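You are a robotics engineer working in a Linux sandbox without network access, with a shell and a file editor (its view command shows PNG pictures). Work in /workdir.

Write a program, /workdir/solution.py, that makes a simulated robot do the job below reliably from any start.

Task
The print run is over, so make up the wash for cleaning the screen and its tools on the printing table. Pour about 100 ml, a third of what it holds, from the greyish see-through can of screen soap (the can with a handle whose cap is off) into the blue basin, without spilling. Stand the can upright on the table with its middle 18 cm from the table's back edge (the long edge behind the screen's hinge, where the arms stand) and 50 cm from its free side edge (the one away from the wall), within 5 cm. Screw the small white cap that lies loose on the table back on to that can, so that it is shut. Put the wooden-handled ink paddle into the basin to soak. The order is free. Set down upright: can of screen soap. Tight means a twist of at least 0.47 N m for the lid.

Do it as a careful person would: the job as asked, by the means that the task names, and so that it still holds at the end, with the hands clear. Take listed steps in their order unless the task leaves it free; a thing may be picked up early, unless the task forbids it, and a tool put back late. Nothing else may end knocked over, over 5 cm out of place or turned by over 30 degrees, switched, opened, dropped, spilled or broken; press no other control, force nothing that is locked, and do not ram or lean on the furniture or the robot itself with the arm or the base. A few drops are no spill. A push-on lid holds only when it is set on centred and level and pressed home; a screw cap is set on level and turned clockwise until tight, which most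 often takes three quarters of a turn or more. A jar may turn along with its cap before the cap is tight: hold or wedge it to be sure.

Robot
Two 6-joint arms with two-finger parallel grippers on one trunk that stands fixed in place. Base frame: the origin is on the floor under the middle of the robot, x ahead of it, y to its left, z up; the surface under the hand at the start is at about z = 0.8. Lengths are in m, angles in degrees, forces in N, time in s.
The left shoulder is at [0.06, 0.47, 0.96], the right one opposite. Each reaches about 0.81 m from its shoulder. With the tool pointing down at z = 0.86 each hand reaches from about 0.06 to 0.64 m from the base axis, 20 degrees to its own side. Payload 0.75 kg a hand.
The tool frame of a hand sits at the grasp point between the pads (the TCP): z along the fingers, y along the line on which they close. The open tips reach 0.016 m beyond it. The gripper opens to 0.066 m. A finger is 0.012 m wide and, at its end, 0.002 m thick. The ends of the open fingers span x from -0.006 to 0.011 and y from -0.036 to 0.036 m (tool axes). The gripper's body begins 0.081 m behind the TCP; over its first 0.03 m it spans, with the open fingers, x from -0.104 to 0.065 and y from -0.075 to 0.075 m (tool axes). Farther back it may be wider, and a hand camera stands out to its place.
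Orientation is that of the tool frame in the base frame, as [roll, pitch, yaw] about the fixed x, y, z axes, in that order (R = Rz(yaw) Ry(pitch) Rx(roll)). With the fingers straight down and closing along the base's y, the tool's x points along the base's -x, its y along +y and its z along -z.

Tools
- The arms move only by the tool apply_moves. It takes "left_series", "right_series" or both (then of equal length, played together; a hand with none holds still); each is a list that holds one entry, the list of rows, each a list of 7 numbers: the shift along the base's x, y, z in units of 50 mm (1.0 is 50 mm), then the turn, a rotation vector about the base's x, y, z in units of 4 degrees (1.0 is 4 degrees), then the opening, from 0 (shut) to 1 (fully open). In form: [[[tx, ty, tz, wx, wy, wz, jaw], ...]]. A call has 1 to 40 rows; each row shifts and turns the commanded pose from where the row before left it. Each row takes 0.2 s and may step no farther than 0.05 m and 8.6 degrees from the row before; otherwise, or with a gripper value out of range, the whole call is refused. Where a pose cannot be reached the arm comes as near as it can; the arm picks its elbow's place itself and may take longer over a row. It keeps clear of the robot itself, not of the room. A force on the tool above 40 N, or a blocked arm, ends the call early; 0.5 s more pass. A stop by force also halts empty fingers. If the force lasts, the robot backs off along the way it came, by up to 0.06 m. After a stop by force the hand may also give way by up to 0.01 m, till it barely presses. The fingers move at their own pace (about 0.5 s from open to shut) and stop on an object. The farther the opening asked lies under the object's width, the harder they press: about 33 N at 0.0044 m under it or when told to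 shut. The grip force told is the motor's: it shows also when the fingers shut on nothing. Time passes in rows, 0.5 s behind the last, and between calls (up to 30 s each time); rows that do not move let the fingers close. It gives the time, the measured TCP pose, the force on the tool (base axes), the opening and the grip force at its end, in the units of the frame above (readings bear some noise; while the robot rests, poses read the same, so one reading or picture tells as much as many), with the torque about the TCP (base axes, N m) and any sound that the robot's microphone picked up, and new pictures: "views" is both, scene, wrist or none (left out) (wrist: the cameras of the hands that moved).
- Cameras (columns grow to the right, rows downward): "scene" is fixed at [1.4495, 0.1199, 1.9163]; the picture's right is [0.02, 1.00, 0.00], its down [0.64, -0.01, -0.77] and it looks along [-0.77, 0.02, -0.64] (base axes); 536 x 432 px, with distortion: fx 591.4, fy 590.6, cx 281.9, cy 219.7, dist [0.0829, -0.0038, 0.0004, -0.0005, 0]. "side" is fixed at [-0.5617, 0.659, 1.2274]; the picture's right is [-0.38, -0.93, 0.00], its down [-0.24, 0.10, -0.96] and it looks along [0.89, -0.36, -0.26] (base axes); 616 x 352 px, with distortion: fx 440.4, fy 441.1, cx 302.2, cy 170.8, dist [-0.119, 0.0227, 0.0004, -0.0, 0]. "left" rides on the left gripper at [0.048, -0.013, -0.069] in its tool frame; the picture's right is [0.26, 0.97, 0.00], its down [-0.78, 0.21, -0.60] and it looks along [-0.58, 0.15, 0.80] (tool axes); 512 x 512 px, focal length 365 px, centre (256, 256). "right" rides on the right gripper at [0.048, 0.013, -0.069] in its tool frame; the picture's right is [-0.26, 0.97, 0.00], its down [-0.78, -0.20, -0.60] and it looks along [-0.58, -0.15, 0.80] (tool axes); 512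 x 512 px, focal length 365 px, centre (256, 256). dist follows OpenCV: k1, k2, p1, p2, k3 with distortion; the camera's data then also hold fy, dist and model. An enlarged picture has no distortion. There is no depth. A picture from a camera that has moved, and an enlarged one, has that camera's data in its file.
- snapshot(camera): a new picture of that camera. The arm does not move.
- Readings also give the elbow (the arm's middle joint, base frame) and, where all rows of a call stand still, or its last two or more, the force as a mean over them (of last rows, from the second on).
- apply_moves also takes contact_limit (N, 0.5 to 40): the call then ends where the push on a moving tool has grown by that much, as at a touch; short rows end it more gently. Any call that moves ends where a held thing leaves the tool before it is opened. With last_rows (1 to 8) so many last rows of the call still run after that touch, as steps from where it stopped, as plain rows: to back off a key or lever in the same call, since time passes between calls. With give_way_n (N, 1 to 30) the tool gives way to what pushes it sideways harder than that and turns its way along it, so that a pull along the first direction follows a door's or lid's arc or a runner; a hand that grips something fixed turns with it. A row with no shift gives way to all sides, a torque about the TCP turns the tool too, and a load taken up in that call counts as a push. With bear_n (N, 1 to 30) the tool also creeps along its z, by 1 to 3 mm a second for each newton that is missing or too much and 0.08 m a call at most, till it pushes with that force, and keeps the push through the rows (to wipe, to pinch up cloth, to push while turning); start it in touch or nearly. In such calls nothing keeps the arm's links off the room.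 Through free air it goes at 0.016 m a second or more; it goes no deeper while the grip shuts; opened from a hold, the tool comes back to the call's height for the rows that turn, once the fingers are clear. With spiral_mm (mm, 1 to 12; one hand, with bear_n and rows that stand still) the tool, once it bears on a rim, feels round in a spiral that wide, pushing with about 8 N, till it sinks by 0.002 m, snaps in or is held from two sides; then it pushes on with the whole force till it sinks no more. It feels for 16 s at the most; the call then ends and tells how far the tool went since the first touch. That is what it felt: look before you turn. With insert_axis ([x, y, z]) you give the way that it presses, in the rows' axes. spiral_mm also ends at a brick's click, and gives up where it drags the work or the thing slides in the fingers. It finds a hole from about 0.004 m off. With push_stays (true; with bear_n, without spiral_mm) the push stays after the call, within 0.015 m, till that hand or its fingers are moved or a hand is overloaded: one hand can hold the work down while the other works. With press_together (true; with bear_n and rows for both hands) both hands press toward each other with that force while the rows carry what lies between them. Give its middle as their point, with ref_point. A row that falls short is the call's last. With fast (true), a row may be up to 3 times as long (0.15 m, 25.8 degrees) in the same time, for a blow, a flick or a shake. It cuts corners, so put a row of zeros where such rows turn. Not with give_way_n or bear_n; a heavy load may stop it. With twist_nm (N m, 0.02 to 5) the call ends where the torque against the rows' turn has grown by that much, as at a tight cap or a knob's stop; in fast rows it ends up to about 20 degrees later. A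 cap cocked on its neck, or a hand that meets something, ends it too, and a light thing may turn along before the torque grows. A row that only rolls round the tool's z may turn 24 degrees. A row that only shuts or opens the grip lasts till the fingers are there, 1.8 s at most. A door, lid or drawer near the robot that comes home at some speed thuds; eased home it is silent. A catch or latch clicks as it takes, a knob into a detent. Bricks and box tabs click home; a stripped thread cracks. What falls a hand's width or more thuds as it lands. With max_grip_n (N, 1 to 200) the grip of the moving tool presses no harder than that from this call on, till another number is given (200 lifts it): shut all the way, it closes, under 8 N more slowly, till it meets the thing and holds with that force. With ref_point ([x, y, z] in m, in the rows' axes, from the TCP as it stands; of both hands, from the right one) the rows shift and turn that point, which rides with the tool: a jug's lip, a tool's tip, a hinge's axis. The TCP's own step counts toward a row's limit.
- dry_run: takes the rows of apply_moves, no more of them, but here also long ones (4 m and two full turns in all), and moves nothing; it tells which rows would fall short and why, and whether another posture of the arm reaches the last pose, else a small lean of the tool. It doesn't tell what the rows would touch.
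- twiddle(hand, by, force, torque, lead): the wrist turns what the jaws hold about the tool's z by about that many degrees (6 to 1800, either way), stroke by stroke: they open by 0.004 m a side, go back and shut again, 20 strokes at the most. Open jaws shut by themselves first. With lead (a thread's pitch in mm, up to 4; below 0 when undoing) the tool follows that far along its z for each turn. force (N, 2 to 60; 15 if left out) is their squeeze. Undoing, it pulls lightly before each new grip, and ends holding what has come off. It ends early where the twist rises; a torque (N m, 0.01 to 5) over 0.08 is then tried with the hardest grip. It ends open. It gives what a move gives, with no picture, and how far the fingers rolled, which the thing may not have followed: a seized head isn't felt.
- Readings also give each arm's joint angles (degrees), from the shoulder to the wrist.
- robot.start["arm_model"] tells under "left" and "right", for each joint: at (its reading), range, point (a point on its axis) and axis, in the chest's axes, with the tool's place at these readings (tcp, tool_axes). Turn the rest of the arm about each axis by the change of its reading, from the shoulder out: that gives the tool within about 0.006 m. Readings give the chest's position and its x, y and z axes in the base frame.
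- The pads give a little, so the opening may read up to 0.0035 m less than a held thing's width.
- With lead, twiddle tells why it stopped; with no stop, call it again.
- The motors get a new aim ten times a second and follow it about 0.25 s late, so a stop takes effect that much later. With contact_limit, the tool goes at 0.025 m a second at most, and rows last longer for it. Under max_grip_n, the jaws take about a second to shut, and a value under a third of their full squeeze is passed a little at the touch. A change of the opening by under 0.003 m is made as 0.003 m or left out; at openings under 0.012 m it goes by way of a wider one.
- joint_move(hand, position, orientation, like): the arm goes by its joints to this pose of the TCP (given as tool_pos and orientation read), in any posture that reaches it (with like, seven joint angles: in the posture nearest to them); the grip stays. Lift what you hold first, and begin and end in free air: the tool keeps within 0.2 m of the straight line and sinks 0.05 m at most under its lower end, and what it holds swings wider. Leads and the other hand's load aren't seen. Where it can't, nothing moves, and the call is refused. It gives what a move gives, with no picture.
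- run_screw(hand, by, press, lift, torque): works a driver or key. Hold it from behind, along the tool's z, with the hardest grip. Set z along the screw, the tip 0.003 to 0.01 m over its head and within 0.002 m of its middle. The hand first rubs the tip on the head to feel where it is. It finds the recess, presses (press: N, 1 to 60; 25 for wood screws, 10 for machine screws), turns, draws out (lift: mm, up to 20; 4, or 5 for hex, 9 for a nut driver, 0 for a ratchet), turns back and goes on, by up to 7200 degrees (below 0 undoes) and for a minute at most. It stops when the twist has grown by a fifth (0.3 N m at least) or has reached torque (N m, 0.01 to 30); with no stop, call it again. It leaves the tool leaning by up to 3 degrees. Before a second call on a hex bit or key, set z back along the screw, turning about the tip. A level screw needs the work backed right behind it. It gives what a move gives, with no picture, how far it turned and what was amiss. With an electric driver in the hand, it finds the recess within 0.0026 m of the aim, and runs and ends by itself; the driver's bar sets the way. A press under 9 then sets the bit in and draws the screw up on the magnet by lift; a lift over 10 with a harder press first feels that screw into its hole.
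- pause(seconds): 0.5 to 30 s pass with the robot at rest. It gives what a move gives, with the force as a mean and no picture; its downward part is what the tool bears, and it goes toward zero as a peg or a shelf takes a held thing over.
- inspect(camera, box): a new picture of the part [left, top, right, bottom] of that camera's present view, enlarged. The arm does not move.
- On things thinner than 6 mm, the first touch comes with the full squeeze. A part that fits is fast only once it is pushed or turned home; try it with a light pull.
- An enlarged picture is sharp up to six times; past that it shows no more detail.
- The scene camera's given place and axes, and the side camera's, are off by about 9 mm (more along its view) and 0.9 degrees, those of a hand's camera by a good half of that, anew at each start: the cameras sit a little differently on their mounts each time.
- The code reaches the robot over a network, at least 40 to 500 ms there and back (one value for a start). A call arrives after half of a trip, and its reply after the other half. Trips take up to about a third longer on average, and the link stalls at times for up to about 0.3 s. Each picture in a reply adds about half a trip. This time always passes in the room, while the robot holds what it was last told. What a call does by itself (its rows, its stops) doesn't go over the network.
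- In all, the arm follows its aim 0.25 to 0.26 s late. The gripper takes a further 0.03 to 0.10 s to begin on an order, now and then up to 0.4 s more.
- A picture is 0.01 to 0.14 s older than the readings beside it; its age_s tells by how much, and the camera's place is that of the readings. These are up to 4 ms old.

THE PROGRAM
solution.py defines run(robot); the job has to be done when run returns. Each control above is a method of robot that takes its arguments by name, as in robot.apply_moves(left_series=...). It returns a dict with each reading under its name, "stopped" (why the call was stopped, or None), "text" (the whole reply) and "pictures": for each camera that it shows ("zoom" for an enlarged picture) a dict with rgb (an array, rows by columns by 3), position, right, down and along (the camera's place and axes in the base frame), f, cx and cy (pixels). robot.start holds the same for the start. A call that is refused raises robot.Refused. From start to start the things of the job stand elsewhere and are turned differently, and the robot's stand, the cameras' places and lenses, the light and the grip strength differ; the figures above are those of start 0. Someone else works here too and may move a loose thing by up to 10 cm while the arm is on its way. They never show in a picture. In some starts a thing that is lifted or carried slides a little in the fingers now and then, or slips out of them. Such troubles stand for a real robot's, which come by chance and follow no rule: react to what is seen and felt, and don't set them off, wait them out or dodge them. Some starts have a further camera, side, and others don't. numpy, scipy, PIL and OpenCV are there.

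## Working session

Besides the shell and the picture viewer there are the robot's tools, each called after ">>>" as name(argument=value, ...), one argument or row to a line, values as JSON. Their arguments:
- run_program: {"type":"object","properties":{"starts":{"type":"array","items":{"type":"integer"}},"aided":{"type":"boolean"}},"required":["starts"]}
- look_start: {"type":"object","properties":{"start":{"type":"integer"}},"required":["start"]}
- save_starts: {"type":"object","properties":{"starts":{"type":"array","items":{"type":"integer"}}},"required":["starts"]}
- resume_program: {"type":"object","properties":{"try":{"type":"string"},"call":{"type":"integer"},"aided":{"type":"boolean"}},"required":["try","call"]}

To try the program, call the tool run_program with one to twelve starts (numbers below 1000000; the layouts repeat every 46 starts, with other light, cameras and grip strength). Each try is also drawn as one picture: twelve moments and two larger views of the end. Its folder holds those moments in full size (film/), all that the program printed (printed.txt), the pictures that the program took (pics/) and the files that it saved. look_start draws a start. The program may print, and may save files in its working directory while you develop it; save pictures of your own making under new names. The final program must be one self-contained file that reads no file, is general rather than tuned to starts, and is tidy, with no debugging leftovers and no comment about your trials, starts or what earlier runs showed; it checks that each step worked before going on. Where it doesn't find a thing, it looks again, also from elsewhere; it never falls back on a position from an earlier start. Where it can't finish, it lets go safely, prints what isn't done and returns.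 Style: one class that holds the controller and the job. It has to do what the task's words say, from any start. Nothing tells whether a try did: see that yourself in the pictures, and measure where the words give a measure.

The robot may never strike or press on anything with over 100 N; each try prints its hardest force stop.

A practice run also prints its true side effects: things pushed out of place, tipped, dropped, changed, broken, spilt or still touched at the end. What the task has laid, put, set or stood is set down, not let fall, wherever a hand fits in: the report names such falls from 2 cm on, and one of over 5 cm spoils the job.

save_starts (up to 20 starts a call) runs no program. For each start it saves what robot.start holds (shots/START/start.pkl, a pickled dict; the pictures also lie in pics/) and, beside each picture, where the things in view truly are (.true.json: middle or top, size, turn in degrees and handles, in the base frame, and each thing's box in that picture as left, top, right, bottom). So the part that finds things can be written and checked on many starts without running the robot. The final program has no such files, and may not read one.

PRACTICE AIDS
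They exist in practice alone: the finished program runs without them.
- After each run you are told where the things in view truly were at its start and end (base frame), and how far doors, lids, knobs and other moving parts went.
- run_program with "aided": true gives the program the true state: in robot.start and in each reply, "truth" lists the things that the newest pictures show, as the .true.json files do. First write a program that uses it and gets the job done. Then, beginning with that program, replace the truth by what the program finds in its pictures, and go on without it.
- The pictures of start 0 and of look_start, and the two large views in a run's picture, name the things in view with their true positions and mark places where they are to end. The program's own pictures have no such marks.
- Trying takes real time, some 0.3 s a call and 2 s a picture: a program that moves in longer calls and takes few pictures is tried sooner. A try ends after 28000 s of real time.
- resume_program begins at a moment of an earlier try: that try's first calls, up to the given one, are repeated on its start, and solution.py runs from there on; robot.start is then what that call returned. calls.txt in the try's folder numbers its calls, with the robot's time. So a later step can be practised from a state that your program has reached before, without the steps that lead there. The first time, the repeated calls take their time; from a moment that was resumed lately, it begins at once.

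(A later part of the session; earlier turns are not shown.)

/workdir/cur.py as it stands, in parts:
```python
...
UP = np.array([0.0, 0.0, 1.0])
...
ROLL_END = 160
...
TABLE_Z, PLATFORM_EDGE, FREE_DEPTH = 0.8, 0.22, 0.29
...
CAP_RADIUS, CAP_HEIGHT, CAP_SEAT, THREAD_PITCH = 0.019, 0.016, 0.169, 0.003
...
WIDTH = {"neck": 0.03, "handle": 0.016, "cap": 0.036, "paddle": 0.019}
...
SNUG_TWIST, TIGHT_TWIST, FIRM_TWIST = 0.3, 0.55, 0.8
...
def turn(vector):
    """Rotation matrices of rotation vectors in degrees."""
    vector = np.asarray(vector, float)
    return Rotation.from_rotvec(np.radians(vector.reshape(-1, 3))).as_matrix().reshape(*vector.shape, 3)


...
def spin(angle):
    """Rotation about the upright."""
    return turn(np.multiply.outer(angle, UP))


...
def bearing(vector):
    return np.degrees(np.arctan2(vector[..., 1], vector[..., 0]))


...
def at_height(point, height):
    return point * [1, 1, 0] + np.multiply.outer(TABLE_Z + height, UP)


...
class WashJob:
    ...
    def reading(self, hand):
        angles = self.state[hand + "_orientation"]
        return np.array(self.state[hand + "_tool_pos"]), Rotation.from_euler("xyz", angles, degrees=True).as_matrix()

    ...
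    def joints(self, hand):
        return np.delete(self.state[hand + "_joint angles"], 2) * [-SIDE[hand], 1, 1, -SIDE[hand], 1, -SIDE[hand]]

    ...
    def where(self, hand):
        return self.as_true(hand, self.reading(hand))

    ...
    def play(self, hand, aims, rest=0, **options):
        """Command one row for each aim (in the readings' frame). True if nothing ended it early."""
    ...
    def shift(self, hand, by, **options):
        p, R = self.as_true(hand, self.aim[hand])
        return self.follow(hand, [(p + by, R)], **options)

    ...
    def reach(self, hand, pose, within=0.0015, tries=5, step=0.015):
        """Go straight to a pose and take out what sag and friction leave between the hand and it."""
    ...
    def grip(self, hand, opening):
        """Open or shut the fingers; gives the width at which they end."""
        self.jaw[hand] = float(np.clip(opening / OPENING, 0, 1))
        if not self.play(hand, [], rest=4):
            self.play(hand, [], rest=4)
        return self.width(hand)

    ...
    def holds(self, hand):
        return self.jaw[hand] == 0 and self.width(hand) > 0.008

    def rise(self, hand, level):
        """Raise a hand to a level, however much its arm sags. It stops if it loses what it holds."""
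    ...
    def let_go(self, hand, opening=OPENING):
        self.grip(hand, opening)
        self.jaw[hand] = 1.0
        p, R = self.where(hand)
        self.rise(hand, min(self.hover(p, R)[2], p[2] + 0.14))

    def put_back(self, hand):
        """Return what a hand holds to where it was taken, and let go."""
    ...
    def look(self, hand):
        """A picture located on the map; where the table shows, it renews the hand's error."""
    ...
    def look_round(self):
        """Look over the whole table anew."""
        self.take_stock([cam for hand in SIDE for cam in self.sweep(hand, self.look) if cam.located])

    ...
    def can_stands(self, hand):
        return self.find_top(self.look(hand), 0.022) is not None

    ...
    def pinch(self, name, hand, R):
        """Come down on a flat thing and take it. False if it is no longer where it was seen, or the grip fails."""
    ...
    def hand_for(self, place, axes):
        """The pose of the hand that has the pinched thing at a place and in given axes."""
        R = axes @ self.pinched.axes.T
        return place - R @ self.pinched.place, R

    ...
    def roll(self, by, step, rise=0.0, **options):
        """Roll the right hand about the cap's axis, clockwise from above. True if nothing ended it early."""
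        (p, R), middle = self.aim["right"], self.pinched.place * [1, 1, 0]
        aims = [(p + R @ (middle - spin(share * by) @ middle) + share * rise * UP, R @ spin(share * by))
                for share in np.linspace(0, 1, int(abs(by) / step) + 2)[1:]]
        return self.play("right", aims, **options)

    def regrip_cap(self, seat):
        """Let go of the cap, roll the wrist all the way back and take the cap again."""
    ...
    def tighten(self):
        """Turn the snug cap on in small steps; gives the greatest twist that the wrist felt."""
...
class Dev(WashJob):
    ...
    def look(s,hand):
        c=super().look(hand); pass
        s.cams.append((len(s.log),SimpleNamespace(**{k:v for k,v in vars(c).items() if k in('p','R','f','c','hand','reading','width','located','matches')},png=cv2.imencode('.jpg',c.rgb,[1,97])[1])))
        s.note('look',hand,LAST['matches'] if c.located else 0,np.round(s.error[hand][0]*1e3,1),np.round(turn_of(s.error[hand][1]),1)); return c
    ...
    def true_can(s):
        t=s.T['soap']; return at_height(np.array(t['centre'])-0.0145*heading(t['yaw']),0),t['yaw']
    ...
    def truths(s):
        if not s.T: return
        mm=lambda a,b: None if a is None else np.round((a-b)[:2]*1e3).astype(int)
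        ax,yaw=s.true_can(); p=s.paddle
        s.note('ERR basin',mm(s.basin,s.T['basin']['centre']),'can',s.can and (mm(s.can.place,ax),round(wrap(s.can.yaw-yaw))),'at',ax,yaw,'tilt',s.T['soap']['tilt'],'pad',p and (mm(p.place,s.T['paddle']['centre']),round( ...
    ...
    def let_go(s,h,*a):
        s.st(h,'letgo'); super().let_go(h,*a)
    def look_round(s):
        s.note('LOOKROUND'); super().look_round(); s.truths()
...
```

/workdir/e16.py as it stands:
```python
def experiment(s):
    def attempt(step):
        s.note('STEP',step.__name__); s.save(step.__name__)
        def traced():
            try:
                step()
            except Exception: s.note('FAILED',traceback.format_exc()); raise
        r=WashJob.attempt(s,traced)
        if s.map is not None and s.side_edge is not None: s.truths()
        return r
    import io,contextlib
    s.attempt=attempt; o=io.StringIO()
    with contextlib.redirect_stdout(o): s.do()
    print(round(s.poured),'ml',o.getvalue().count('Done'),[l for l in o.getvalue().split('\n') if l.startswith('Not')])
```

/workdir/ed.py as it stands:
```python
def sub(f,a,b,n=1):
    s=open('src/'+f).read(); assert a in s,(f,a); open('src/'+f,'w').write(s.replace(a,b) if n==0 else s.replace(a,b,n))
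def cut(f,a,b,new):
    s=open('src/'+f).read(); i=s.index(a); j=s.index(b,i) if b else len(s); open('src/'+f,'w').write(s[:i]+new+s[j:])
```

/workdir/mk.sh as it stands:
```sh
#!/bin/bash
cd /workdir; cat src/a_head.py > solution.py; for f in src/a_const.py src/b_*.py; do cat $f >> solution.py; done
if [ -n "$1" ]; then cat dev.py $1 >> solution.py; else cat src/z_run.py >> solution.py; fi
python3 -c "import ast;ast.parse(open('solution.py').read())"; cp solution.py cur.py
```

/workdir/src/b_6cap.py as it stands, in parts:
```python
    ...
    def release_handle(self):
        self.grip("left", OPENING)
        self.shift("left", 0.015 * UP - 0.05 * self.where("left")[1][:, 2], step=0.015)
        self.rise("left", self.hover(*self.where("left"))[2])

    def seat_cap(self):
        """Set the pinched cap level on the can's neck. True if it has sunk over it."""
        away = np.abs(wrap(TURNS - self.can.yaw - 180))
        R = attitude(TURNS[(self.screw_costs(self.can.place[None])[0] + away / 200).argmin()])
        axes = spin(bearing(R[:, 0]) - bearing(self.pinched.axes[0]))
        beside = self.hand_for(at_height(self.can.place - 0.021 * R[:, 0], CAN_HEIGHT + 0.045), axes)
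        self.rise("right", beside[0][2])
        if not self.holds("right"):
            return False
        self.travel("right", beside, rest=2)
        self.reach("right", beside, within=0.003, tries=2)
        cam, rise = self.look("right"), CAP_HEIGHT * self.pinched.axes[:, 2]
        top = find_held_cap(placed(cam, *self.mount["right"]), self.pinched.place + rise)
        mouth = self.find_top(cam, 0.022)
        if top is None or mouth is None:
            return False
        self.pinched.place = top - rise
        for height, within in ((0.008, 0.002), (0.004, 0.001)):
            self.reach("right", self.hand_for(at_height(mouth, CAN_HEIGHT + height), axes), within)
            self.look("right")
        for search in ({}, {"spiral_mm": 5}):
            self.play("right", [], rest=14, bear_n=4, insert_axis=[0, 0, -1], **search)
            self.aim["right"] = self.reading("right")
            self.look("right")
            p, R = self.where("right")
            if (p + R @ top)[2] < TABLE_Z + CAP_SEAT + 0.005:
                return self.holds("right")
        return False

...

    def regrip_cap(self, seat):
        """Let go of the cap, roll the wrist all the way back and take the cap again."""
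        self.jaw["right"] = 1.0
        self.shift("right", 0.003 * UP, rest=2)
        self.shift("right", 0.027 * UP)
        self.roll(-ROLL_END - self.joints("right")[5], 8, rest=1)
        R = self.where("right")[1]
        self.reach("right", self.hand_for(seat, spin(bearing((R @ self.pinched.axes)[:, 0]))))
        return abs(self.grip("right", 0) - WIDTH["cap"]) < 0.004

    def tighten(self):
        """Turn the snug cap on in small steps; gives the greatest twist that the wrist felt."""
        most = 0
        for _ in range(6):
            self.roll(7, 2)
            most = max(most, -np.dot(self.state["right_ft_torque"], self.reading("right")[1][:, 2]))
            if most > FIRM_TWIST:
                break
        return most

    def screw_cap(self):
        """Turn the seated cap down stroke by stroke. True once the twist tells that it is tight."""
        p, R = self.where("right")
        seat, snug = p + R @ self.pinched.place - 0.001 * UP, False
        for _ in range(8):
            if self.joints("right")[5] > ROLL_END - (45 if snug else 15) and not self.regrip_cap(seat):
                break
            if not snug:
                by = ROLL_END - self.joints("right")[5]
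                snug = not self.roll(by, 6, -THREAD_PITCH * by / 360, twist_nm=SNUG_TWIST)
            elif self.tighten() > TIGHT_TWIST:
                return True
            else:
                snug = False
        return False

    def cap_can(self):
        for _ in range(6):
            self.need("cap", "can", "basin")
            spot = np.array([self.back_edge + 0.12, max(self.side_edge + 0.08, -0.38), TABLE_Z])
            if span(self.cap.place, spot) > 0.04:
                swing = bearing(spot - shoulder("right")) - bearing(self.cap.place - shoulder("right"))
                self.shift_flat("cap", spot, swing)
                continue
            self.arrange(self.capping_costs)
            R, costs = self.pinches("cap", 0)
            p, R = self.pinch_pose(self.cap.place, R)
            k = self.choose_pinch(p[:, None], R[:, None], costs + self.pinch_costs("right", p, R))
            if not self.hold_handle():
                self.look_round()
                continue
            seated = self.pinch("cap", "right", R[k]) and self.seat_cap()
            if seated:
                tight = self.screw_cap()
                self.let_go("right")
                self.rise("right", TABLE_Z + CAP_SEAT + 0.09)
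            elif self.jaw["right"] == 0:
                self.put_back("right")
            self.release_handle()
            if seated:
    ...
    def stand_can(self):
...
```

```bash
cd /workdir && cat > e18.py <<'E'
RUN='035_start481516'; BEAR=0
def experiment(s):
    s.restore(RUN,'seated'); h='right'
    def rel(tag): s.look(h); s.rel(tag)
    rel('start')
    p,R=s.where(h); seat=p+R@s.pinched.place-0.001*UP
    for k in range(3):
        if s.joints(h)[5]>ROLL_END-15:
            s.regrip_cap(seat); rel('regrip')
        while s.joints(h)[5]<ROLL_END-15:
            by=min(110,ROLL_END-s.joints(h)[5])
            if BEAR:
                ok=s.roll(by,6,twist_nm=SNUG_TWIST,bear_n=BEAR,insert_axis=[0,0,-1]); s.aim[h]=s.reading(h)
            else: ok=s.roll(by,6,-THREAD_PITCH*by/360,twist_nm=SNUG_TWIST)
            rel('rolled %d %s'%(by,ok))
            if not ok: break
        if not ok: break
    if not ok: s.tighten(); rel('tight')
E
./mk.sh e18.py
```

```text
(no output)
```

>>> resume_program(
  try="035_start481516",
  call=222,
  aided=true,
)

```text
start 481516: the program ran to its end; ended at 421 s after 40 calls; force stops 0; side effects: cleaner can/cap is still touched; cleaner can is still touched; picture: runs/036_start481516/film.png
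truly, at the start (base frame, m): can of screen soap middle [0.5, 0.049, 0.881], turned -54.0 degrees; blue basin middle [0.395, 0.403, 0.856], turned 86.0 degrees; back strip of the printing table top [0.395, 0.18, 0.8], turned 90.0 degrees; ink paddle middle [0.31, 0.072, 0.806], turned -95.0 degrees; lid middle [0.42, -0.06, 0.808], turned 90.0 degrees
truly, at the end (base frame, m): can of screen soap middle [0.355, -0.101, 0.882], turned 77.0 degrees; blue basin middle [0.4, 0.402, 0.856], turned 87.0 degrees; back strip of the printing table top [0.395, 0.18, 0.8], turned 90.0 degrees; ink paddle middle [0.4, 0.395, 0.812], turned 1.0 degrees; lid middle [0.351, -0.116, 0.959], turned 82.0 degrees; roll of grey tape middle [0.572, -0.3, 0.812], turned 90.0 degrees; pink squeegee middle [0.68, -0.171, 0.81], turned -74.0 degrees; small squeegee middle [0.694, -0.346, 0.81], turned 152.0 degrees
```

```bash
cd /workdir && r=$(ls -d runs/* | tail -1); echo $r; grep -E 'REL|  right p|twist|Error' $r/notes.txt | sed -E 's/can yaw.*\] rel/rel/' | cut -c1-200
```

```text
runs/036_start481516
[1 350] REL start lid-axis [  0.    0.4 166. ] tilt 7 rel -110.0
[1 350]  right p [ 0.3487 -0.1203  0.9728] lag [ 0.1 -0.1  0.1] [0. 0. 0.] F [-1.2, -2.3, 3.8] T [-0.23, 0.11, 0.03] w 0.0363 30.7 q [ 51  18  81  -1  76 138]
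[3 352] REL rolled 21 True lid-axis [  0.   -0.6 163. ] tilt 7 rel -132.0
[3 352]  right p [ 0.3479 -0.1212  0.9709] lag [-0.  -1.  -2.2] [-0.3  0.1  0.4] F [2.0, 2.7, 6.4] T [-0.28, 0.27, 0.01] w 0.0363 30.8 q [ 51  18  82  -1  76 160]
[14 371] REL regrip lid-axis [  0.    0.4 162. ] tilt 0 rel -132.0
[14 371]  right p [ 0.3482 -0.1197  0.9704] lag [  2.   -0.2 -17.4] [-2.3  1.1 -0.2] F [6.2, 8.7, 0.5] T [0.14, 0.04, 0.03] w 0.0356 30.9 q [  52   19   81   -1   77 -160]
[16 376] REL rolled 110 True lid-axis [  1.    0.4 170. ] tilt 1 rel 119.0
[16 376]  right p [ 0.3489 -0.1188  0.9786] lag [ 0.9 -1.6 -8.9] [-2.1  1.1  0.2] F [-5.9, -9.1, -5.5] T [0.31, -0.14, 0.04] w 0.0356 30.6 q [ 52  19  80  -1  78 -50]
[18 381] REL rolled 110 True lid-axis [  3.8   0.4 172. ] tilt 2 rel 8.0
[18 381]  right p [ 0.3532 -0.1197  0.9808] lag [ 3.2 -0.1 -5.8] [-0.9  1.   0.2] F [7.2, 9.3, 6.2] T [-0.29, 0.07, 0.05] w 0.0356 30.9 q [51 18 80  0 77 59]
[20 386] REL rolled 100 True lid-axis [ -0.2   0.4 171. ] tilt 2 rel -93.0
[20 386]  right p [ 0.3486 -0.1205  0.9795] lag [ 1.2 -0.1 -5.3] [-0.6  0.2  0.2] F [5.9, 7.0, 4.7] T [-0.43, 0.16, 0.07] w 0.0356 31.0 q [ 52  17  82  -1  76 161]
[31 405] REL regrip lid-axis [ -0.2   0.4 162. ] tilt 0 rel -93.0
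[31 405]  right p [ 0.349  -0.1202  0.9736] lag [-0.1 -1.1 -2.8] [-0.9 -0.1  0.1] F [-8.7, -10.1, -0.8] T [0.11, -0.26, 0.05] w 0.0366 31.1 q [  52   19   81   -2   77 -160]
[33 410] REL rolled 110 True lid-axis [ -0.2  -0.6 160. ] tilt 0 rel 157.0
[33 410]  right p [ 0.35   -0.1196  0.9716] lag [-0.5 -3.4 -3.7] [-2.   0.9  0.4] F [-12.4, -17.4, 0.2] T [0.12, -0.13, 0.06] w 0.0366 31.3 q [ 52  20  79  -1  79 -50]
[35 415] REL rolled 110 True lid-axis [  0.8  -0.6 159. ] tilt 0 rel 47.0
[35 415]  right p [ 0.3521 -0.1184  0.9705] lag [-0.3  0.  -3.9] [-0.9  1.5  0.8] F [6.6, 8.1, 8.5] T [-0.71, 0.17, 0.08] w 0.0366 30.8 q [51 20 80  0 78 59]
[37 418] REL rolled 101 False lid-axis [ -0.2  -0.6 159. ] tilt 0 rel 8.0
[37 418]  right p [ 0.3511 -0.1187  0.9703] lag [0. 0. 0.] [0. 0. 0.] F [-1.9, -4.3, 0.1] T [0.33, -0.03, -0.24] w 0.0366 31.5 q [51 19 80  0 77 98]
[39 421] twist 0.8097
[40 421] REL tight lid-axis [ -0.7  -0.9 159. ] tilt 0 rel 5.0
[40 421]  right p [ 0.3483 -0.1167  0.9703] lag [-2.5  2.2  0.1] [-0.2 -0.2  4.5] F [2.4, 2.6, 3.5] T [-0.11, 0.32, 0.82] w 0.0366 30.9 q [ 52  19  80   0  77 108]
```

```bash
cd /workdir && sed -i 's/BEAR=0/BEAR=4/' e18.py && ./mk.sh e18.py
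```

```text
(no output)
```

>>> resume_program(
  try="035_start481516",
  call=222,
  aided=true,
)

```text
start 481516: the program ran to its end; ended at 385 s after 20 calls; force stops 0; side effects: cleaner can/cap is still touched; cleaner can is still touched; picture: runs/037_start481516/film.png
truly, at the start (base frame, m): can of screen soap middle [0.5, 0.049, 0.881], turned -54.0 degrees; blue basin middle [0.395, 0.403, 0.856], turned 86.0 degrees; back strip of the printing table top [0.395, 0.18, 0.8], turned 90.0 degrees; ink paddle middle [0.31, 0.072, 0.806], turned -95.0 degrees; lid middle [0.42, -0.06, 0.808], turned 90.0 degrees
truly, at the end (base frame, m): can of screen soap middle [0.353, -0.102, 0.882], turned 77.0 degrees; blue basin middle [0.4, 0.402, 0.856], turned 87.0 degrees; back strip of the printing table top [0.395, 0.18, 0.8], turned 90.0 degrees; ink paddle middle [0.4, 0.395, 0.812], turned 1.0 degrees; lid middle [0.349, -0.117, 0.959], turned 41.0 degrees; roll of grey tape middle [0.572, -0.3, 0.812], turned 90.0 degrees; pink squeegee middle [0.68, -0.171, 0.81], turned -74.0 degrees; small squeegee middle [0.694, -0.346, 0.81], turned 152.0 degrees
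```

```bash
cd /workdir; r=$(ls -d runs/* | tail -1); echo $r; grep -E 'REL|  right p|twist|Error|!' $r/notes.txt | sed -E 's/can yaw.*\] rel/rel/' | cut -c1-200
```

```text
runs/037_start481516
[1 350] REL start lid-axis [  0.    0.4 166. ] tilt 7 rel -110.0
[1 350]  right p [ 0.3488 -0.1203  0.9728] lag [0.  0.1 0. ] [0. 0. 0.] F [-0.5, -1.4, 4.6] T [-0.22, 0.07, 0.0] w 0.0363 30.8 q [ 51  18  81  -1  76 138]
[3 352] REL rolled 21 True lid-axis [ -0.2   0.4 163. ] tilt 5 rel -133.0
[3 352]  right p [ 0.3495 -0.12    0.9697] lag [0. 0. 0.] [0. 0. 0.] F [5.7, 7.6, 16.0] T [-0.27, 0.38, 0.04] w 0.0363 31.6 q [ 51  18  82  -1  75 160]
[10 367] REL regrip lid-axis [  0.8  -0.6 161. ] tilt 0 rel -132.0
[10 367]  right p [ 0.3467 -0.1205  0.9728] lag [ -0.2  -1.1 -10.9] [-1.3  0.8 -0.7] F [9.2, 10.0, 7.0] T [-0.39, 0.4, -0.01] w 0.0363 31.0 q [  52   18   81   -1   77 -159]
[12 372] REL rolled 110 True lid-axis [ -0.2  -0.6 160. ] tilt 0 rel 118.0
[12 372]  right p [ 0.3487 -0.1181  0.9702] lag [0. 0. 0.] [0. 0. 0.] F [5.9, 6.7, 15.8] T [-0.77, 0.72, 0.09] w 0.0363 31.2 q [ 52  18  82  -1  75 -50]
[14 377] REL rolled 110 True lid-axis [  0.8  -0.6 159. ] tilt 0 rel 8.0
[14 377]  right p [ 0.3504 -0.12    0.9686] lag [0. 0. 0.] [0. 0. 0.] F [1.5, -0.1, 11.1] T [-0.59, 0.35, 0.01] w 0.0363 31.2 q [52 18 83 -2 74 61]
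[15 380]   ! apply_moves stopped in row 7 (right hand): the torque grew by the amount asked; the commanded pose is now the measured one ['stopped in row 7 (right hand): the torque grew by the amount a
[16 380] REL rolled 99 False lid-axis [ -0.2  -0.6 159. ] tilt 0 rel -26.0
[16 380]  right p [ 0.3495 -0.121   0.9681] lag [0. 0. 0.] [0. 0. 0.] F [-5.3, -7.0, 0.1] T [0.08, -0.01, -0.3] w 0.036 30.8 q [52 18 83 -2 74 95]
[19 384] twist 0.8948
[20 384] REL tight lid-axis [ -0.7  -0.9 159. ] tilt 1 rel -36.0
[20 384]  right p [ 0.3467 -0.119   0.9681] lag [-2.4  2.6  0.3] [-0.7 -0.4  5.2] F [7.6, 10.3, 10.9] T [-0.78, 0.72, 0.86] w 0.036 30.8 q [ 52  18  83  -2  74 112]
```

```bash
cd /workdir && cat > e19.py <<'E'
RUN='035_start481516'; BEAR=4
def experiment(s):
    s.restore(RUN,'seated'); h='right'
    def rel(tag): s.look(h); s.rel(tag)
    rel('start')
    s.shift(h,0.03*UP); s.roll(-290,8,rest=1); rel('back')
    p,R=s.where(h); l=s.T['lid']; ax,_=s.true_can()
    c=np.array(l['centre'])
    for tilt in (TILT,):
        T=turn(tilt*R[:,1]); s.reach(h,(at_height(ax,0.175)+T@(p-c),T@R)); rel('over')
    s.play(h,[],rest=14,bear_n=4,insert_axis=[0,0,-1]); s.aim[h]=s.reading(h); rel('pressed')
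    while s.joints(h)[5]<ROLL_END-15:
        by=min(80,ROLL_END-s.joints(h)[5])
        ok=s.roll(by,6,twist_nm=SNUG_TWIST,bear_n=BEAR,insert_axis=[0,0,-1]); s.aim[h]=s.reading(h)
        rel('rolled %d %s'%(by,ok))
        if not ok: break
    if not ok: s.tighten(); rel('tight')
TILT=8
E
./mk.sh e19.py
```

```text
(no output)
```

>>> resume_program(
  try="035_start481516",
  call=222,
  aided=true,
)

```text
start 481516: the program ran to its end; ended at 385 s after 19 calls; force stops 0; side effects: cleaner can is still touched; cleaner can/cap is still touched; picture: runs/038_start481516/film.png
truly, at the start (base frame, m): can of screen soap middle [0.5, 0.049, 0.881], turned -54.0 degrees; blue basin middle [0.395, 0.403, 0.856], turned 86.0 degrees; back strip of the printing table top [0.395, 0.18, 0.8], turned 90.0 degrees; ink paddle middle [0.31, 0.072, 0.806], turned -95.0 degrees; lid middle [0.42, -0.06, 0.808], turned 90.0 degrees
truly, at the end (base frame, m): can of screen soap middle [0.353, -0.103, 0.882], turned 77.0 degrees; blue basin middle [0.4, 0.402, 0.856], turned 87.0 degrees; back strip of the printing table top [0.395, 0.18, 0.8], turned 90.0 degrees; ink paddle middle [0.4, 0.395, 0.812], turned 1.0 degrees; lid middle [0.348, -0.118, 0.959], turned -1.0 degrees; roll of grey tape middle [0.572, -0.3, 0.812], turned 90.0 degrees; pink squeegee middle [0.68, -0.171, 0.81], turned -74.0 degrees; small squeegee middle [0.694, -0.346, 0.81], turned 152.0 degrees
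```

```bash
cd /workdir; r=$(ls -d runs/* | tail -1); echo $r; grep -E 'REL|  right p|twist|Error|!' $r/notes.txt | sed -E 's/can yaw.*\] rel/rel/' | cut -c1-200; for r in runs/03[3-5]_*; do grep -A3 'REL screwed' $r/notes.txt >/dev/null; awk '/REL screwed|twist/{f=1} f&&/\] top/{print $0; exit}' $r/notes.txt | sed -E 's/.*top \[(.*)\] .*yaw.*/\1/' | awk '{printf "%s ",$3}'; done
```

```text
runs/038_start481516
[1 350] REL start lid-axis [  0.    0.4 166. ] tilt 7 rel -110.0
[1 350]  right p [ 0.3488 -0.1203  0.9728] lag [0.  0.1 0. ] [0. 0. 0.] F [-0.5, -1.4, 4.6] T [-0.22, 0.07, 0.0] w 0.0363 30.8 q [ 51  18  81  -1  76 138]
[4 360] REL back lid-axis [  1.    2.4 184. ] tilt 8 rel -180.0
[4 360]  right p [ 0.3477 -0.1183  0.9914] lag [  0.6   0.6 -11.5] [-1.6  0.6 -0.3] F [7.8, 9.7, 2.4] T [-0.07, 0.23, -0.02] w 0.0363 31.4 q [  52   19   76   -1   82 -151]
[7 363] REL over lid-axis [  1.    0.4 173. ] tilt 0 rel 179.0
[7 363]  right p [ 0.3463 -0.1207  0.9802] lag [  0.8   0.5 -14.7] [-1.8  1.1 -0.2] F [11.4, 15.8, 2.3] T [-0.33, 0.37, -0.03] w 0.0363 31.1 q [  54   14   86   -6   71 -148]
[9 367] REL pressed lid-axis [ -0.2  -0.6 162. ] tilt 1 rel 178.0
[9 367]  right p [ 0.3458 -0.1215  0.9686] lag [0. 0. 0.] [0. 0. 0.] F [5.8, 10.6, 11.1] T [-0.79, 0.37, -0.14] w 0.0363 30.4 q [  54   14   89   -6   67 -148]
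[11 373] REL rolled 80 True lid-axis [ -1.2  -0.6 161. ] tilt 1 rel 97.0
[11 373]  right p [ 0.3456 -0.1193  0.9658] lag [0. 0. 0.] [0. 0. 0.] F [-8.3, -8.7, 3.7] T [-0.09, 0.22, 0.14] w 0.0373 31.1 q [ 54  14  90  -7  66 -67]
[13 377] REL rolled 80 True lid-axis [ -0.2  -0.6 160. ] tilt 0 rel 14.0
[13 377]  right p [ 0.3491 -0.1188  0.9627] lag [0. 0. 0.] [0. 0. 0.] F [-1.3, 0.6, 9.5] T [-0.64, 0.02, 0.05] w 0.0363 30.8 q [54 14 90 -7 65 12]
[15 381] REL rolled 80 True lid-axis [  0.   -1.6 159. ] tilt 1 rel -67.0
[15 381]  right p [ 0.3498 -0.1221  0.9586] lag [0. 0. 0.] [0. 0. 0.] F [1.2, 1.8, 7.6] T [-0.59, -0.03, 0.45] w 0.0363 31.0 q [54 15 90 -7 65 90]
[16 383]   ! apply_moves stopped in row 4 (right hand): the torque grew by the amount asked; the commanded pose is now the measured one ['stopped in row 4 (right hand): the torque grew by the amount a
[17 383] REL rolled 69 False lid-axis [ -1.2   0.2 159. ] tilt 1 rel -77.0
[17 383]  right p [ 0.3469 -0.1207  0.9583] lag [0. 0. 0.] [0. 0. 0.] F [-1.3, -1.6, -0.6] T [-0.02, 0.14, 0.02] w 0.0366 31.5 q [ 54  14  91  -7  65 107]
[18 385] twist 0.9398
[19 385] REL tight lid-axis [ -1.7  -0.9 159. ] tilt 1 rel -78.0
[19 385]  right p [ 0.3457 -0.1202  0.9585] lag [-0.6  0.6  0.3] [-0.9 -0.6  3.9] F [2.2, 1.8, 1.9] T [-0.09, 0.08, 0.95] w 0.0366 30.9 q [ 54  14  91  -7  65 111]
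0.9699 0.9655 0.9675 0.9607 0.9646 0.9622 0.9636 0.9637 0.9656 0.9622 0.9616 0.9656 0.9636 0.9641 0.9612 0.9637 0.9641 0.967 0.9651 0.966 0.9641 0.9622 0.9675 0.9631 0.9617 0.9632 0.9626 0.9656 0.9656 0.9636 0.9651 0.9738 0.9641 0.9636 0.9607 0.9631 
```

```bash
cd /workdir && python3 - <<'E'
s=open('e19.py').read()
s=s.replace('TILT=8','TILT=-4').replace("ok=s.roll(by,6,twist_nm=SNUG_TWIST,bear_n=BEAR,insert_axis=[0,0,-1]); s.aim[h]=s.reading(h)","ok=s.roll(by,6,-THREAD_PITCH*by/360,twist_nm=SNUG_TWIST)")
s=s.replace("    if not ok: s.tighten(); rel('tight')","    if not ok: s.tighten(); rel('tight')\n    s.regrip_cap(at_height(ax,0.153)); rel('regrip')")
open('e19.py','w').write(s)
E
./mk.sh e19.py
```

```text
(no output)
```

>>> resume_program(
  try="035_start481516",
  call=222,
  aided=true,
)

```text
start 481516: the program ran to its end; ended at 401 s after 27 calls; force stops 0; side effects: cleaner can/cap is still touched; cleaner can is still touched; picture: runs/039_start481516/film.png
truly, at the start (base frame, m): can of screen soap middle [0.5, 0.049, 0.881], turned -54.0 degrees; blue basin middle [0.395, 0.403, 0.856], turned 86.0 degrees; back strip of the printing table top [0.395, 0.18, 0.8], turned 90.0 degrees; ink paddle middle [0.31, 0.072, 0.806], turned -95.0 degrees; lid middle [0.42, -0.06, 0.808], turned 90.0 degrees
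truly, at the end (base frame, m): can of screen soap middle [0.352, -0.107, 0.883], turned 83.0 degrees; blue basin middle [0.4, 0.402, 0.856], turned 87.0 degrees; back strip of the printing table top [0.395, 0.18, 0.8], turned 90.0 degrees; ink paddle middle [0.4, 0.395, 0.812], turned 1.0 degrees; lid middle [0.353, -0.117, 0.962], turned -51.0 degrees; roll of grey tape middle [0.572, -0.3, 0.812], turned 90.0 degrees; pink squeegee middle [0.68, -0.171, 0.81], turned -74.0 degrees; small squeegee middle [0.694, -0.346, 0.81], turned 152.0 degrees
```

```bash
cd /workdir; r=$(ls -d runs/* | tail -1); echo $r; grep -E 'REL|  right p|twist|Error|!' $r/notes.txt | sed -E 's/can yaw.*\] rel/rel/' | cut -c1-200
```

```text
runs/039_start481516
[1 350] REL start lid-axis [  0.    0.4 166. ] tilt 7 rel -110.0
[1 350]  right p [ 0.3488 -0.1203  0.9728] lag [0.  0.1 0. ] [0. 0. 0.] F [-0.5, -1.4, 4.6] T [-0.22, 0.07, 0.0] w 0.0363 30.8 q [ 51  18  81  -1  76 138]
[4 360] REL back lid-axis [  1.    1.4 185. ] tilt 8 rel -180.0
[4 360]  right p [ 0.3477 -0.118   0.9917] lag [  0.5   0.9 -10.9] [-1.5  0.5 -0.4] F [8.5, 11.0, 3.4] T [-0.21, 0.25, -0.02] w 0.0363 31.4 q [  52   19   76   -1   82 -151]
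[8 364] REL over lid-axis [  1.    1.4 176. ] tilt 12 rel -180.0
[8 364]  right p [ 0.3477 -0.119   0.9838] lag [-0.7 -0.7 -2.3] [-0.7 -0.3  0.1] F [-11.5, -13.5, -5.6] T [0.27, -0.38, 0.03] w 0.0363 30.5 q [  51   22   74    0   85 -152]
[10 367] REL pressed lid-axis [  1.    0.4 164. ] tilt 11 rel 179.0
[10 367]  right p [ 0.3483 -0.1184  0.9703] lag [0. 0. 0.] [0. 0. 0.] F [0.0, 0.3, 9.7] T [-0.29, 0.08, 0.01] w 0.0363 31.2 q [  51   22   76    0   82 -152]
[12 371] REL rolled 80 True lid-axis [  0.8  -0.6 163. ] tilt 6 rel 98.0
[12 371]  right p [ 0.3492 -0.1173  0.9703] lag [ 0.1 -0.8 -0.3] [-0.2 -0.1  0.3] F [3.3, 2.0, 11.6] T [-0.39, 0.34, 0.01] w 0.0363 30.9 q [ 51  22  76   0  83 -72]
[14 375] REL rolled 80 True lid-axis [  0.8   1.4 161. ] tilt 1 rel 19.0
[14 375]  right p [ 0.3512 -0.1176  0.9688] lag [-0.7 -0.3 -1.4] [-0.4  0.1  0.5] F [-8.0, -11.6, -0.7] T [0.73, -0.14, 0.11] w 0.0366 30.7 q [51 23 76  0 83  8]
[16 379] REL rolled 80 True lid-axis [  0.8   4.4 162. ] tilt 4 rel -61.0
[16 379]  right p [ 0.3512 -0.1182  0.9695] lag [0.2 1.3 0. ] [-0.4  0.3  0.6] F [0.6, -1.7, 3.2] T [0.42, -0.12, 0.1] w 0.0363 31.2 q [51 23 75  0 83 88]
[18 383] REL rolled 72 True lid-axis [  2.8   4.4 162. ] tilt 4 rel -134.0
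[18 383]  right p [ 0.3506 -0.1186  0.9686] lag [1.8 1.3 0.1] [-0.2 -0.1  0.6] F [11.8, 12.0, 13.4] T [-0.46, -0.08, 0.07] w 0.0366 31.3 q [ 51  22  76   0  82 160]
[27 401] REL regrip lid-axis [  2.8   4.4 162. ] tilt 4 rel -134.0
[27 401]  right p [ 0.3447 -0.1163  0.9621] lag [ -0.8   1.2 -17.8] [-2.   1.7  0.3] F [10.7, 11.3, 0.1] T [-0.19, 0.32, 0.01] w 0.036 30.7 q [  52   19   81   -1   76 -159]
```

```bash
cd /workdir && cp -r src src_bak_e && cat > /tmp/p.py <<'E'
from ed import *
f='b_6cap.py'
sub(f,'''    def seat_cap(self):
''','''    def press_cap(self, **search):
        """Bear down lightly on the held cap, so that it rests on the thread."""
        self.play("right", [], rest=14, bear_n=4, insert_axis=[0, 0, -1], **search)
        self.aim["right"] = self.reading("right")

    def seat_cap(self):
''')
sub(f,'''            self.play("right", [], rest=14, bear_n=4, insert_axis=[0, 0, -1], **search)
            self.aim["right"] = self.reading("right")
            self.look''','''            self.press_cap(**search)
            self.look''')
cut(f,'    def regrip_cap(self, seat):','    def tighten(self):','''    def regrip_cap(self, seat, stroke):
        """Free the wrist for a stroke: if need be let go of the cap, roll back and take it again. False if that fails."""
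        if self.joints("right")[5] + stroke < ROLL_END:
            return True
        self.jaw["right"] = 1.0
        self.shift("right", 0.003 * UP, rest=2)
        self.shift("right", 0.027 * UP)
        self.roll(-ROLL_END - self.joints("right")[5], 8, rest=1)
        R = self.where("right")[1]
        self.reach("right", self.hand_for(seat, spin(bearing((R @ self.pinched.axes)[:, 0]))))
        if abs(self.grip("right", 0) - WIDTH["cap"]) > 0.004:
            return False
        self.press_cap()
        return True

''')
cut(f,'    def screw_cap(self):','    def cap_can(self):','''    def screw_cap(self):
        """Turn the seated cap down stroke by stroke; gives the greatest twist. A cap that never binds is backed off."""
        p, R = self.where("right")
        seat, twist = p + R @ self.pinched.place - 0.001 * UP, 0
        for _ in range(6):
            if twist > TIGHT_TWIST or not self.regrip_cap(seat, 15):
                break
            by = ROLL_END - self.joints("right")[5]
            snug = not self.roll(by, 6, -THREAD_PITCH * by / 360, twist_nm=SNUG_TWIST)
            if snug and self.regrip_cap(seat, 45):
                twist = max(twist, self.tighten())
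        if twist < SNUG_TWIST and self.holds("right"):
            self.roll(-ROLL_END - self.joints("right")[5], 6, THREAD_PITCH)
        return twist

''')
cut(f,'            seated = self.pinch("cap"','            self.look_round()\n        raise RuntimeError("the cap did not get on the can")','''            twist = self.screw_cap() if self.pinch("cap", "right", R[k]) and self.seat_cap() else 0
            if twist > SNUG_TWIST:
                self.let_go("right")
                self.rise("right", TABLE_Z + CAP_SEAT + 0.09)
            elif self.jaw["right"] == 0:
                self.put_back("right")
            self.release_handle()
            if twist > SNUG_TWIST:
                self.cap, self.can_height = None, CAP_SEAT - 0.002
                self.stowed.add("cap")
                if not self.can_stands("right"):
                    self.look_round()
                if twist < TIGHT_TWIST:
                    raise RuntimeError("the cap is on, but does not get tight")
                return
''')
E
PYTHONPATH=. python3 /tmp/p.py && ./mk.sh e16.py && grep -n '.\{121,\}' src/*.py; sed -n '/def press_cap/,/the whole job/p' src/b_6cap.py
```

```text
src/b_6cap.py:90:        """Free the wrist for a stroke: if need be let go of the cap, roll back and take it again. False if that fails."""
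    def press_cap(self, **search):
        """Bear down lightly on the held cap, so that it rests on the thread."""
        self.play("right", [], rest=14, bear_n=4, insert_axis=[0, 0, -1], **search)
        self.aim["right"] = self.reading("right")

    def seat_cap(self):
        """Set the pinched cap level on the can's neck. True if it has sunk over it."""
        away = np.abs(wrap(TURNS - self.can.yaw - 180))
        R = attitude(TURNS[(self.screw_costs(self.can.place[None])[0] + away / 200).argmin()])
        axes = spin(bearing(R[:, 0]) - bearing(self.pinched.axes[0]))
        beside = self.hand_for(at_height(self.can.place - 0.021 * R[:, 0], CAN_HEIGHT + 0.045), axes)
        self.rise("right", beside[0][2])
        if not self.holds("right"):
            return False
        self.travel("right", beside, rest=2)
        self.reach("right", beside, within=0.003, tries=2)
        cam, rise = self.look("right"), CAP_HEIGHT * self.pinched.axes[:, 2]
        top = find_held_cap(placed(cam, *self.mount["right"]), self.pinched.place + rise)
        mouth = self.find_top(cam, 0.022)
        if top is None or mouth is None:
            return False
        self.pinched.place = top - rise
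        for height, within in ((0.008, 0.002), (0.004, 0.001)):
            self.reach("right", self.hand_for(at_height(mouth, CAN_HEIGHT + height), axes), within)
            self.look("right")
        for search in ({}, {"spiral_mm": 5}):
            self.press_cap(**search)
            self.look("right")
            p, R = self.where("right")
            if (p + R @ top)[2] < TABLE_Z + CAP_SEAT + 0.005:
                return self.holds("right")
        return False

    def roll(self, by, step, rise=0.0, **options):
        """Roll the right hand about the cap's axis, clockwise from above. True if nothing ended it early."""
        (p, R), middle = self.aim["right"], self.pinched.place * [1, 1, 0]
        aims = [(p + R @ (middle - spin(share * by) @ middle) + share * rise * UP, R @ spin(share * by))
                for share in np.linspace(0, 1, int(abs(by) / step) + 2)[1:]]
        return self.play("right", aims, **options)

    def regrip_cap(self, seat, stroke):
        """Free the wrist for a stroke: if need be let go of the cap, roll back and take it again. False if that fails."""
        if self.joints("right")[5] + stroke < ROLL_END:
            return True
        self.jaw["right"] = 1.0
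        self.shift("right", 0.003 * UP, rest=2)
        self.shift("right", 0.027 * UP)
        self.roll(-ROLL_END - self.joints("right")[5], 8, rest=1)
        R = self.where("right")[1]
        self.reach("right", self.hand_for(seat, spin(bearing((R @ self.pinched.axes)[:, 0]))))
        if abs(self.grip("right", 0) - WIDTH["cap"]) > 0.004:
            return False
        self.press_cap()
        return True

    def tighten(self):
        """Turn the snug cap on in small steps; gives the greatest twist that the wrist felt."""
        most = 0
        for _ in range(6):
            self.roll(7, 2)
            most = max(most, -np.dot(self.state["right_ft_torque"], self.reading("right")[1][:, 2]))
            if most > FIRM_TWIST:
                break
        return most

    def screw_cap(self):
        """Turn the seated cap down stroke by stroke; gives the greatest twist. A cap that never binds is backed off."""
        p, R = self.where("right")
        seat, twist = p + R @ self.pinched.place - 0.001 * UP, 0
        for _ in range(6):
            if twist > TIGHT_TWIST or not self.regrip_cap(seat, 15):
                break
            by = ROLL_END - self.joints("right")[5]
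            snug = not self.roll(by, 6, -THREAD_PITCH * by / 360, twist_nm=SNUG_TWIST)
            if snug and self.regrip_cap(seat, 45):
                twist = max(twist, self.tighten())
        if twist < SNUG_TWIST and self.holds("right"):
            self.roll(-ROLL_END - self.joints("right")[5], 6, THREAD_PITCH)
        return twist

    def cap_can(self):
        for _ in range(6):
            self.need("cap", "can", "basin")
            spot = np.array([self.back_edge + 0.12, max(self.side_edge + 0.08, -0.38), TABLE_Z])
            if span(self.cap.place, spot) > 0.04:
                swing = bearing(spot - shoulder("right")) - bearing(self.cap.place - shoulder("right"))
                self.shift_flat("cap", spot, swing)
                continue
            self.arrange(self.capping_costs)
            R, costs = self.pinches("cap", 0)
            p, R = self.pinch_pose(self.cap.place, R)
            k = self.choose_pinch(p[:, None], R[:, None], costs + self.pinch_costs("right", p, R))
            if not self.hold_handle():
                self.look_round()
                continue
            twist = self.screw_cap() if self.pinch("cap", "right", R[k]) and self.seat_cap() else 0
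            if twist > SNUG_TWIST:
                self.let_go("right")
                self.rise("right", TABLE_Z + CAP_SEAT + 0.09)
            elif self.jaw["right"] == 0:
                self.put_back("right")
            self.release_handle()
            if twist > SNUG_TWIST:
                self.cap, self.can_height = None, CAP_SEAT - 0.002
                self.stowed.add("cap")
                if not self.can_stands("right"):
                    self.look_round()
                if twist < TIGHT_TWIST:
                    raise RuntimeError("the cap is on, but does not get tight")
                return
            self.look_round()
        raise RuntimeError("the cap did not get on the can")

    # ---- the whole job ----
```

```bash
cd /workdir && PYTHONPATH=. python3 -c "
from ed import *
sub('b_6cap.py','Free the wrist for a stroke: if need be let go of the cap, roll back and take it again. False if that fails.','Free the wrist for a stroke: if need be let go, roll back and take the cap again. False if that fails.')
" && cat > e20.py <<'E'
RUN='035_start481516'
def experiment(s):
    s.restore(RUN,'seated'); h='right'
    def rel(tag): s.look(h); s.rel(tag)
    rel('start')
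    p,R=s.where(h); seat=p+R@s.pinched.place-0.001*UP
    s.roll(ROLL_END-s.joints(h)[5],6); s.regrip_cap(seat,15); rel('regrip')
    s.roll(200,6,-THREAD_PITCH*200/360,twist_nm=SNUG_TWIST); rel('part')
    s.roll(-ROLL_END-s.joints(h)[5],6,THREAD_PITCH); rel('backed')
    s.put_back(h); rel('put'); s.release_handle(); s.look_round()
    s.cap_can(); s.stand_can(); s.truths()
E
./mk.sh e20.py; grep -n '.\{121,\}' src/*.py
```

```text
(no output)
```

>>> resume_program(
  try="035_start481516",
  call=222,
  aided=true,
)

```text
start 481516: the program ran to its end; ended at 761 s after 230 calls; force stops 0; side effects: none; picture: runs/040_start481516/film.png
truly, at the start (base frame, m): can of screen soap middle [0.5, 0.049, 0.881], turned -54.0 degrees; blue basin middle [0.395, 0.403, 0.856], turned 86.0 degrees; back strip of the printing table top [0.395, 0.18, 0.8], turned 90.0 degrees; ink paddle middle [0.31, 0.072, 0.806], turned -95.0 degrees; lid middle [0.42, -0.06, 0.808], turned 90.0 degrees
truly, at the end (base frame, m): can of screen soap middle [0.449, 0.091, 0.881], turned 83.0 degrees; blue basin middle [0.4, 0.402, 0.856], turned 87.0 degrees; back strip of the printing table top [0.395, 0.18, 0.8], turned 90.0 degrees; ink paddle middle [0.4, 0.395, 0.812], turned 1.0 degrees; lid middle [0.447, 0.076, 0.959], turned 112.0 degrees; pink squeegee middle [0.68, -0.171, 0.81], turned -74.0 degrees; clear tape on the mesh middle [0.785, 0.2, 0.811], its own corners [[0.797, 0.075, 0.811], [0.797, 0.325, 0.811], [0.773, 0.325, 0.811], [0.773, 0.075, 0.811]], 100% lying open
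```

```bash
cd /workdir; r=$(ls -d runs/* | tail -1); echo $r; grep -E 'REL|twist|Error|!|ERR|PINCH|inhand' $r/notes.txt | sed -E 's/can yaw.*\] rel/rel/' | cut -c1-160
```

```text
runs/040_start481516
[1 350] REL start lid-axis [  0.    0.4 166. ] tilt 7 rel -110.0
[13 373] REL regrip lid-axis [ -0.2   0.4 162. ] tilt 2 rel -133.0
[15 381] REL part lid-axis [ -1.2  -1.6 160. ] tilt 1 rel 28.0
[17 389] REL backed lid-axis [ -0.2   0.4 162. ] tilt 1 rel -133.0
[25 407] REL put lid-axis [  37.8 -215.6    8. ] tilt 0 rel 19.0
[49 448] ERR basin [-1 -5] can (array([-2,  0]), 1) at [ 0.3522 -0.1194  0.8   ] 83.0 tilt 0 pad None cap [-4  2]
[63 472] REL handle True lid-axis [  37.8 -215.6    8. ] tilt 0 rel 19.0
[75 486] PINCH cap True right p [ 0.3889 -0.334   0.8184] lag [-1.6  0.5  5.9] [-0.6  1.3  0.3] F [-4.1, -2.3, 4.1] T [0.09, -0.35, -0.04] w 0.0356 30.9 q [ 23 
[78 493] inhand [0.0027 0.0002 0.0033] [ 0.0034 -0.      0.0031] 0.7877
[90 523]   ! apply_moves None ['the right tool went since the first touch: [0.0024, -0.0106, -0.0001]']
[91 523] REL seated False lid-axis [  3.5  -8.6 171. ] tilt 2 rel -73.0
[121 574] ERR basin [-1 -5] can None at [ 0.3545 -0.1184  0.8   ] 84.0 tilt 0 pad None cap [-2  1]
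[141 607] ERR basin [-1 -5] can (array([-2, -1]), 0) at [ 0.3545 -0.1184  0.8   ] 84.0 tilt 0 pad None cap [-2  1]
[153 630] REL handle True lid-axis [  30.8 -212.6    8. ] tilt 0 rel 18.0
[166 644] PINCH cap True right p [ 0.3879 -0.33    0.8186] lag [-5.6 -1.6  2. ] [-0.2  0.1  0.2] F [2.6, 1.1, 7.3] T [0.04, 0.51, -0.02] w 0.0363 31.0 q [ 24  1
[170 653] inhand [ 0.0028 -0.0004  0.0046] [ 0.0041 -0.0002  0.0034] 0.8078
[181 672]   ! apply_moves stopped in row 14 (right hand): it sank and bears again, or is held from two sides; the commanded pose is now the measured one ['the r
[182 672] REL seated True lid-axis [  0.   -0.6 162. ] tilt 0 rel -71.0
[192 702]   ! apply_moves stopped in row 40 (right hand): the torque grew by the amount asked; the commanded pose is now the measured one ['stopped in row 40 (r
[197 709] twist 0.8095
[197 709] REL screwed 0.8095024204468966 lid-axis [ -0.    0.9 159. ] tilt 1 rel 28.0
[230 760] ERR basin [-1 -5] can (array([-2, -3]), -1) at [0.4472 0.0766 0.8   ] 83.0 tilt 0 pad None cap None
```

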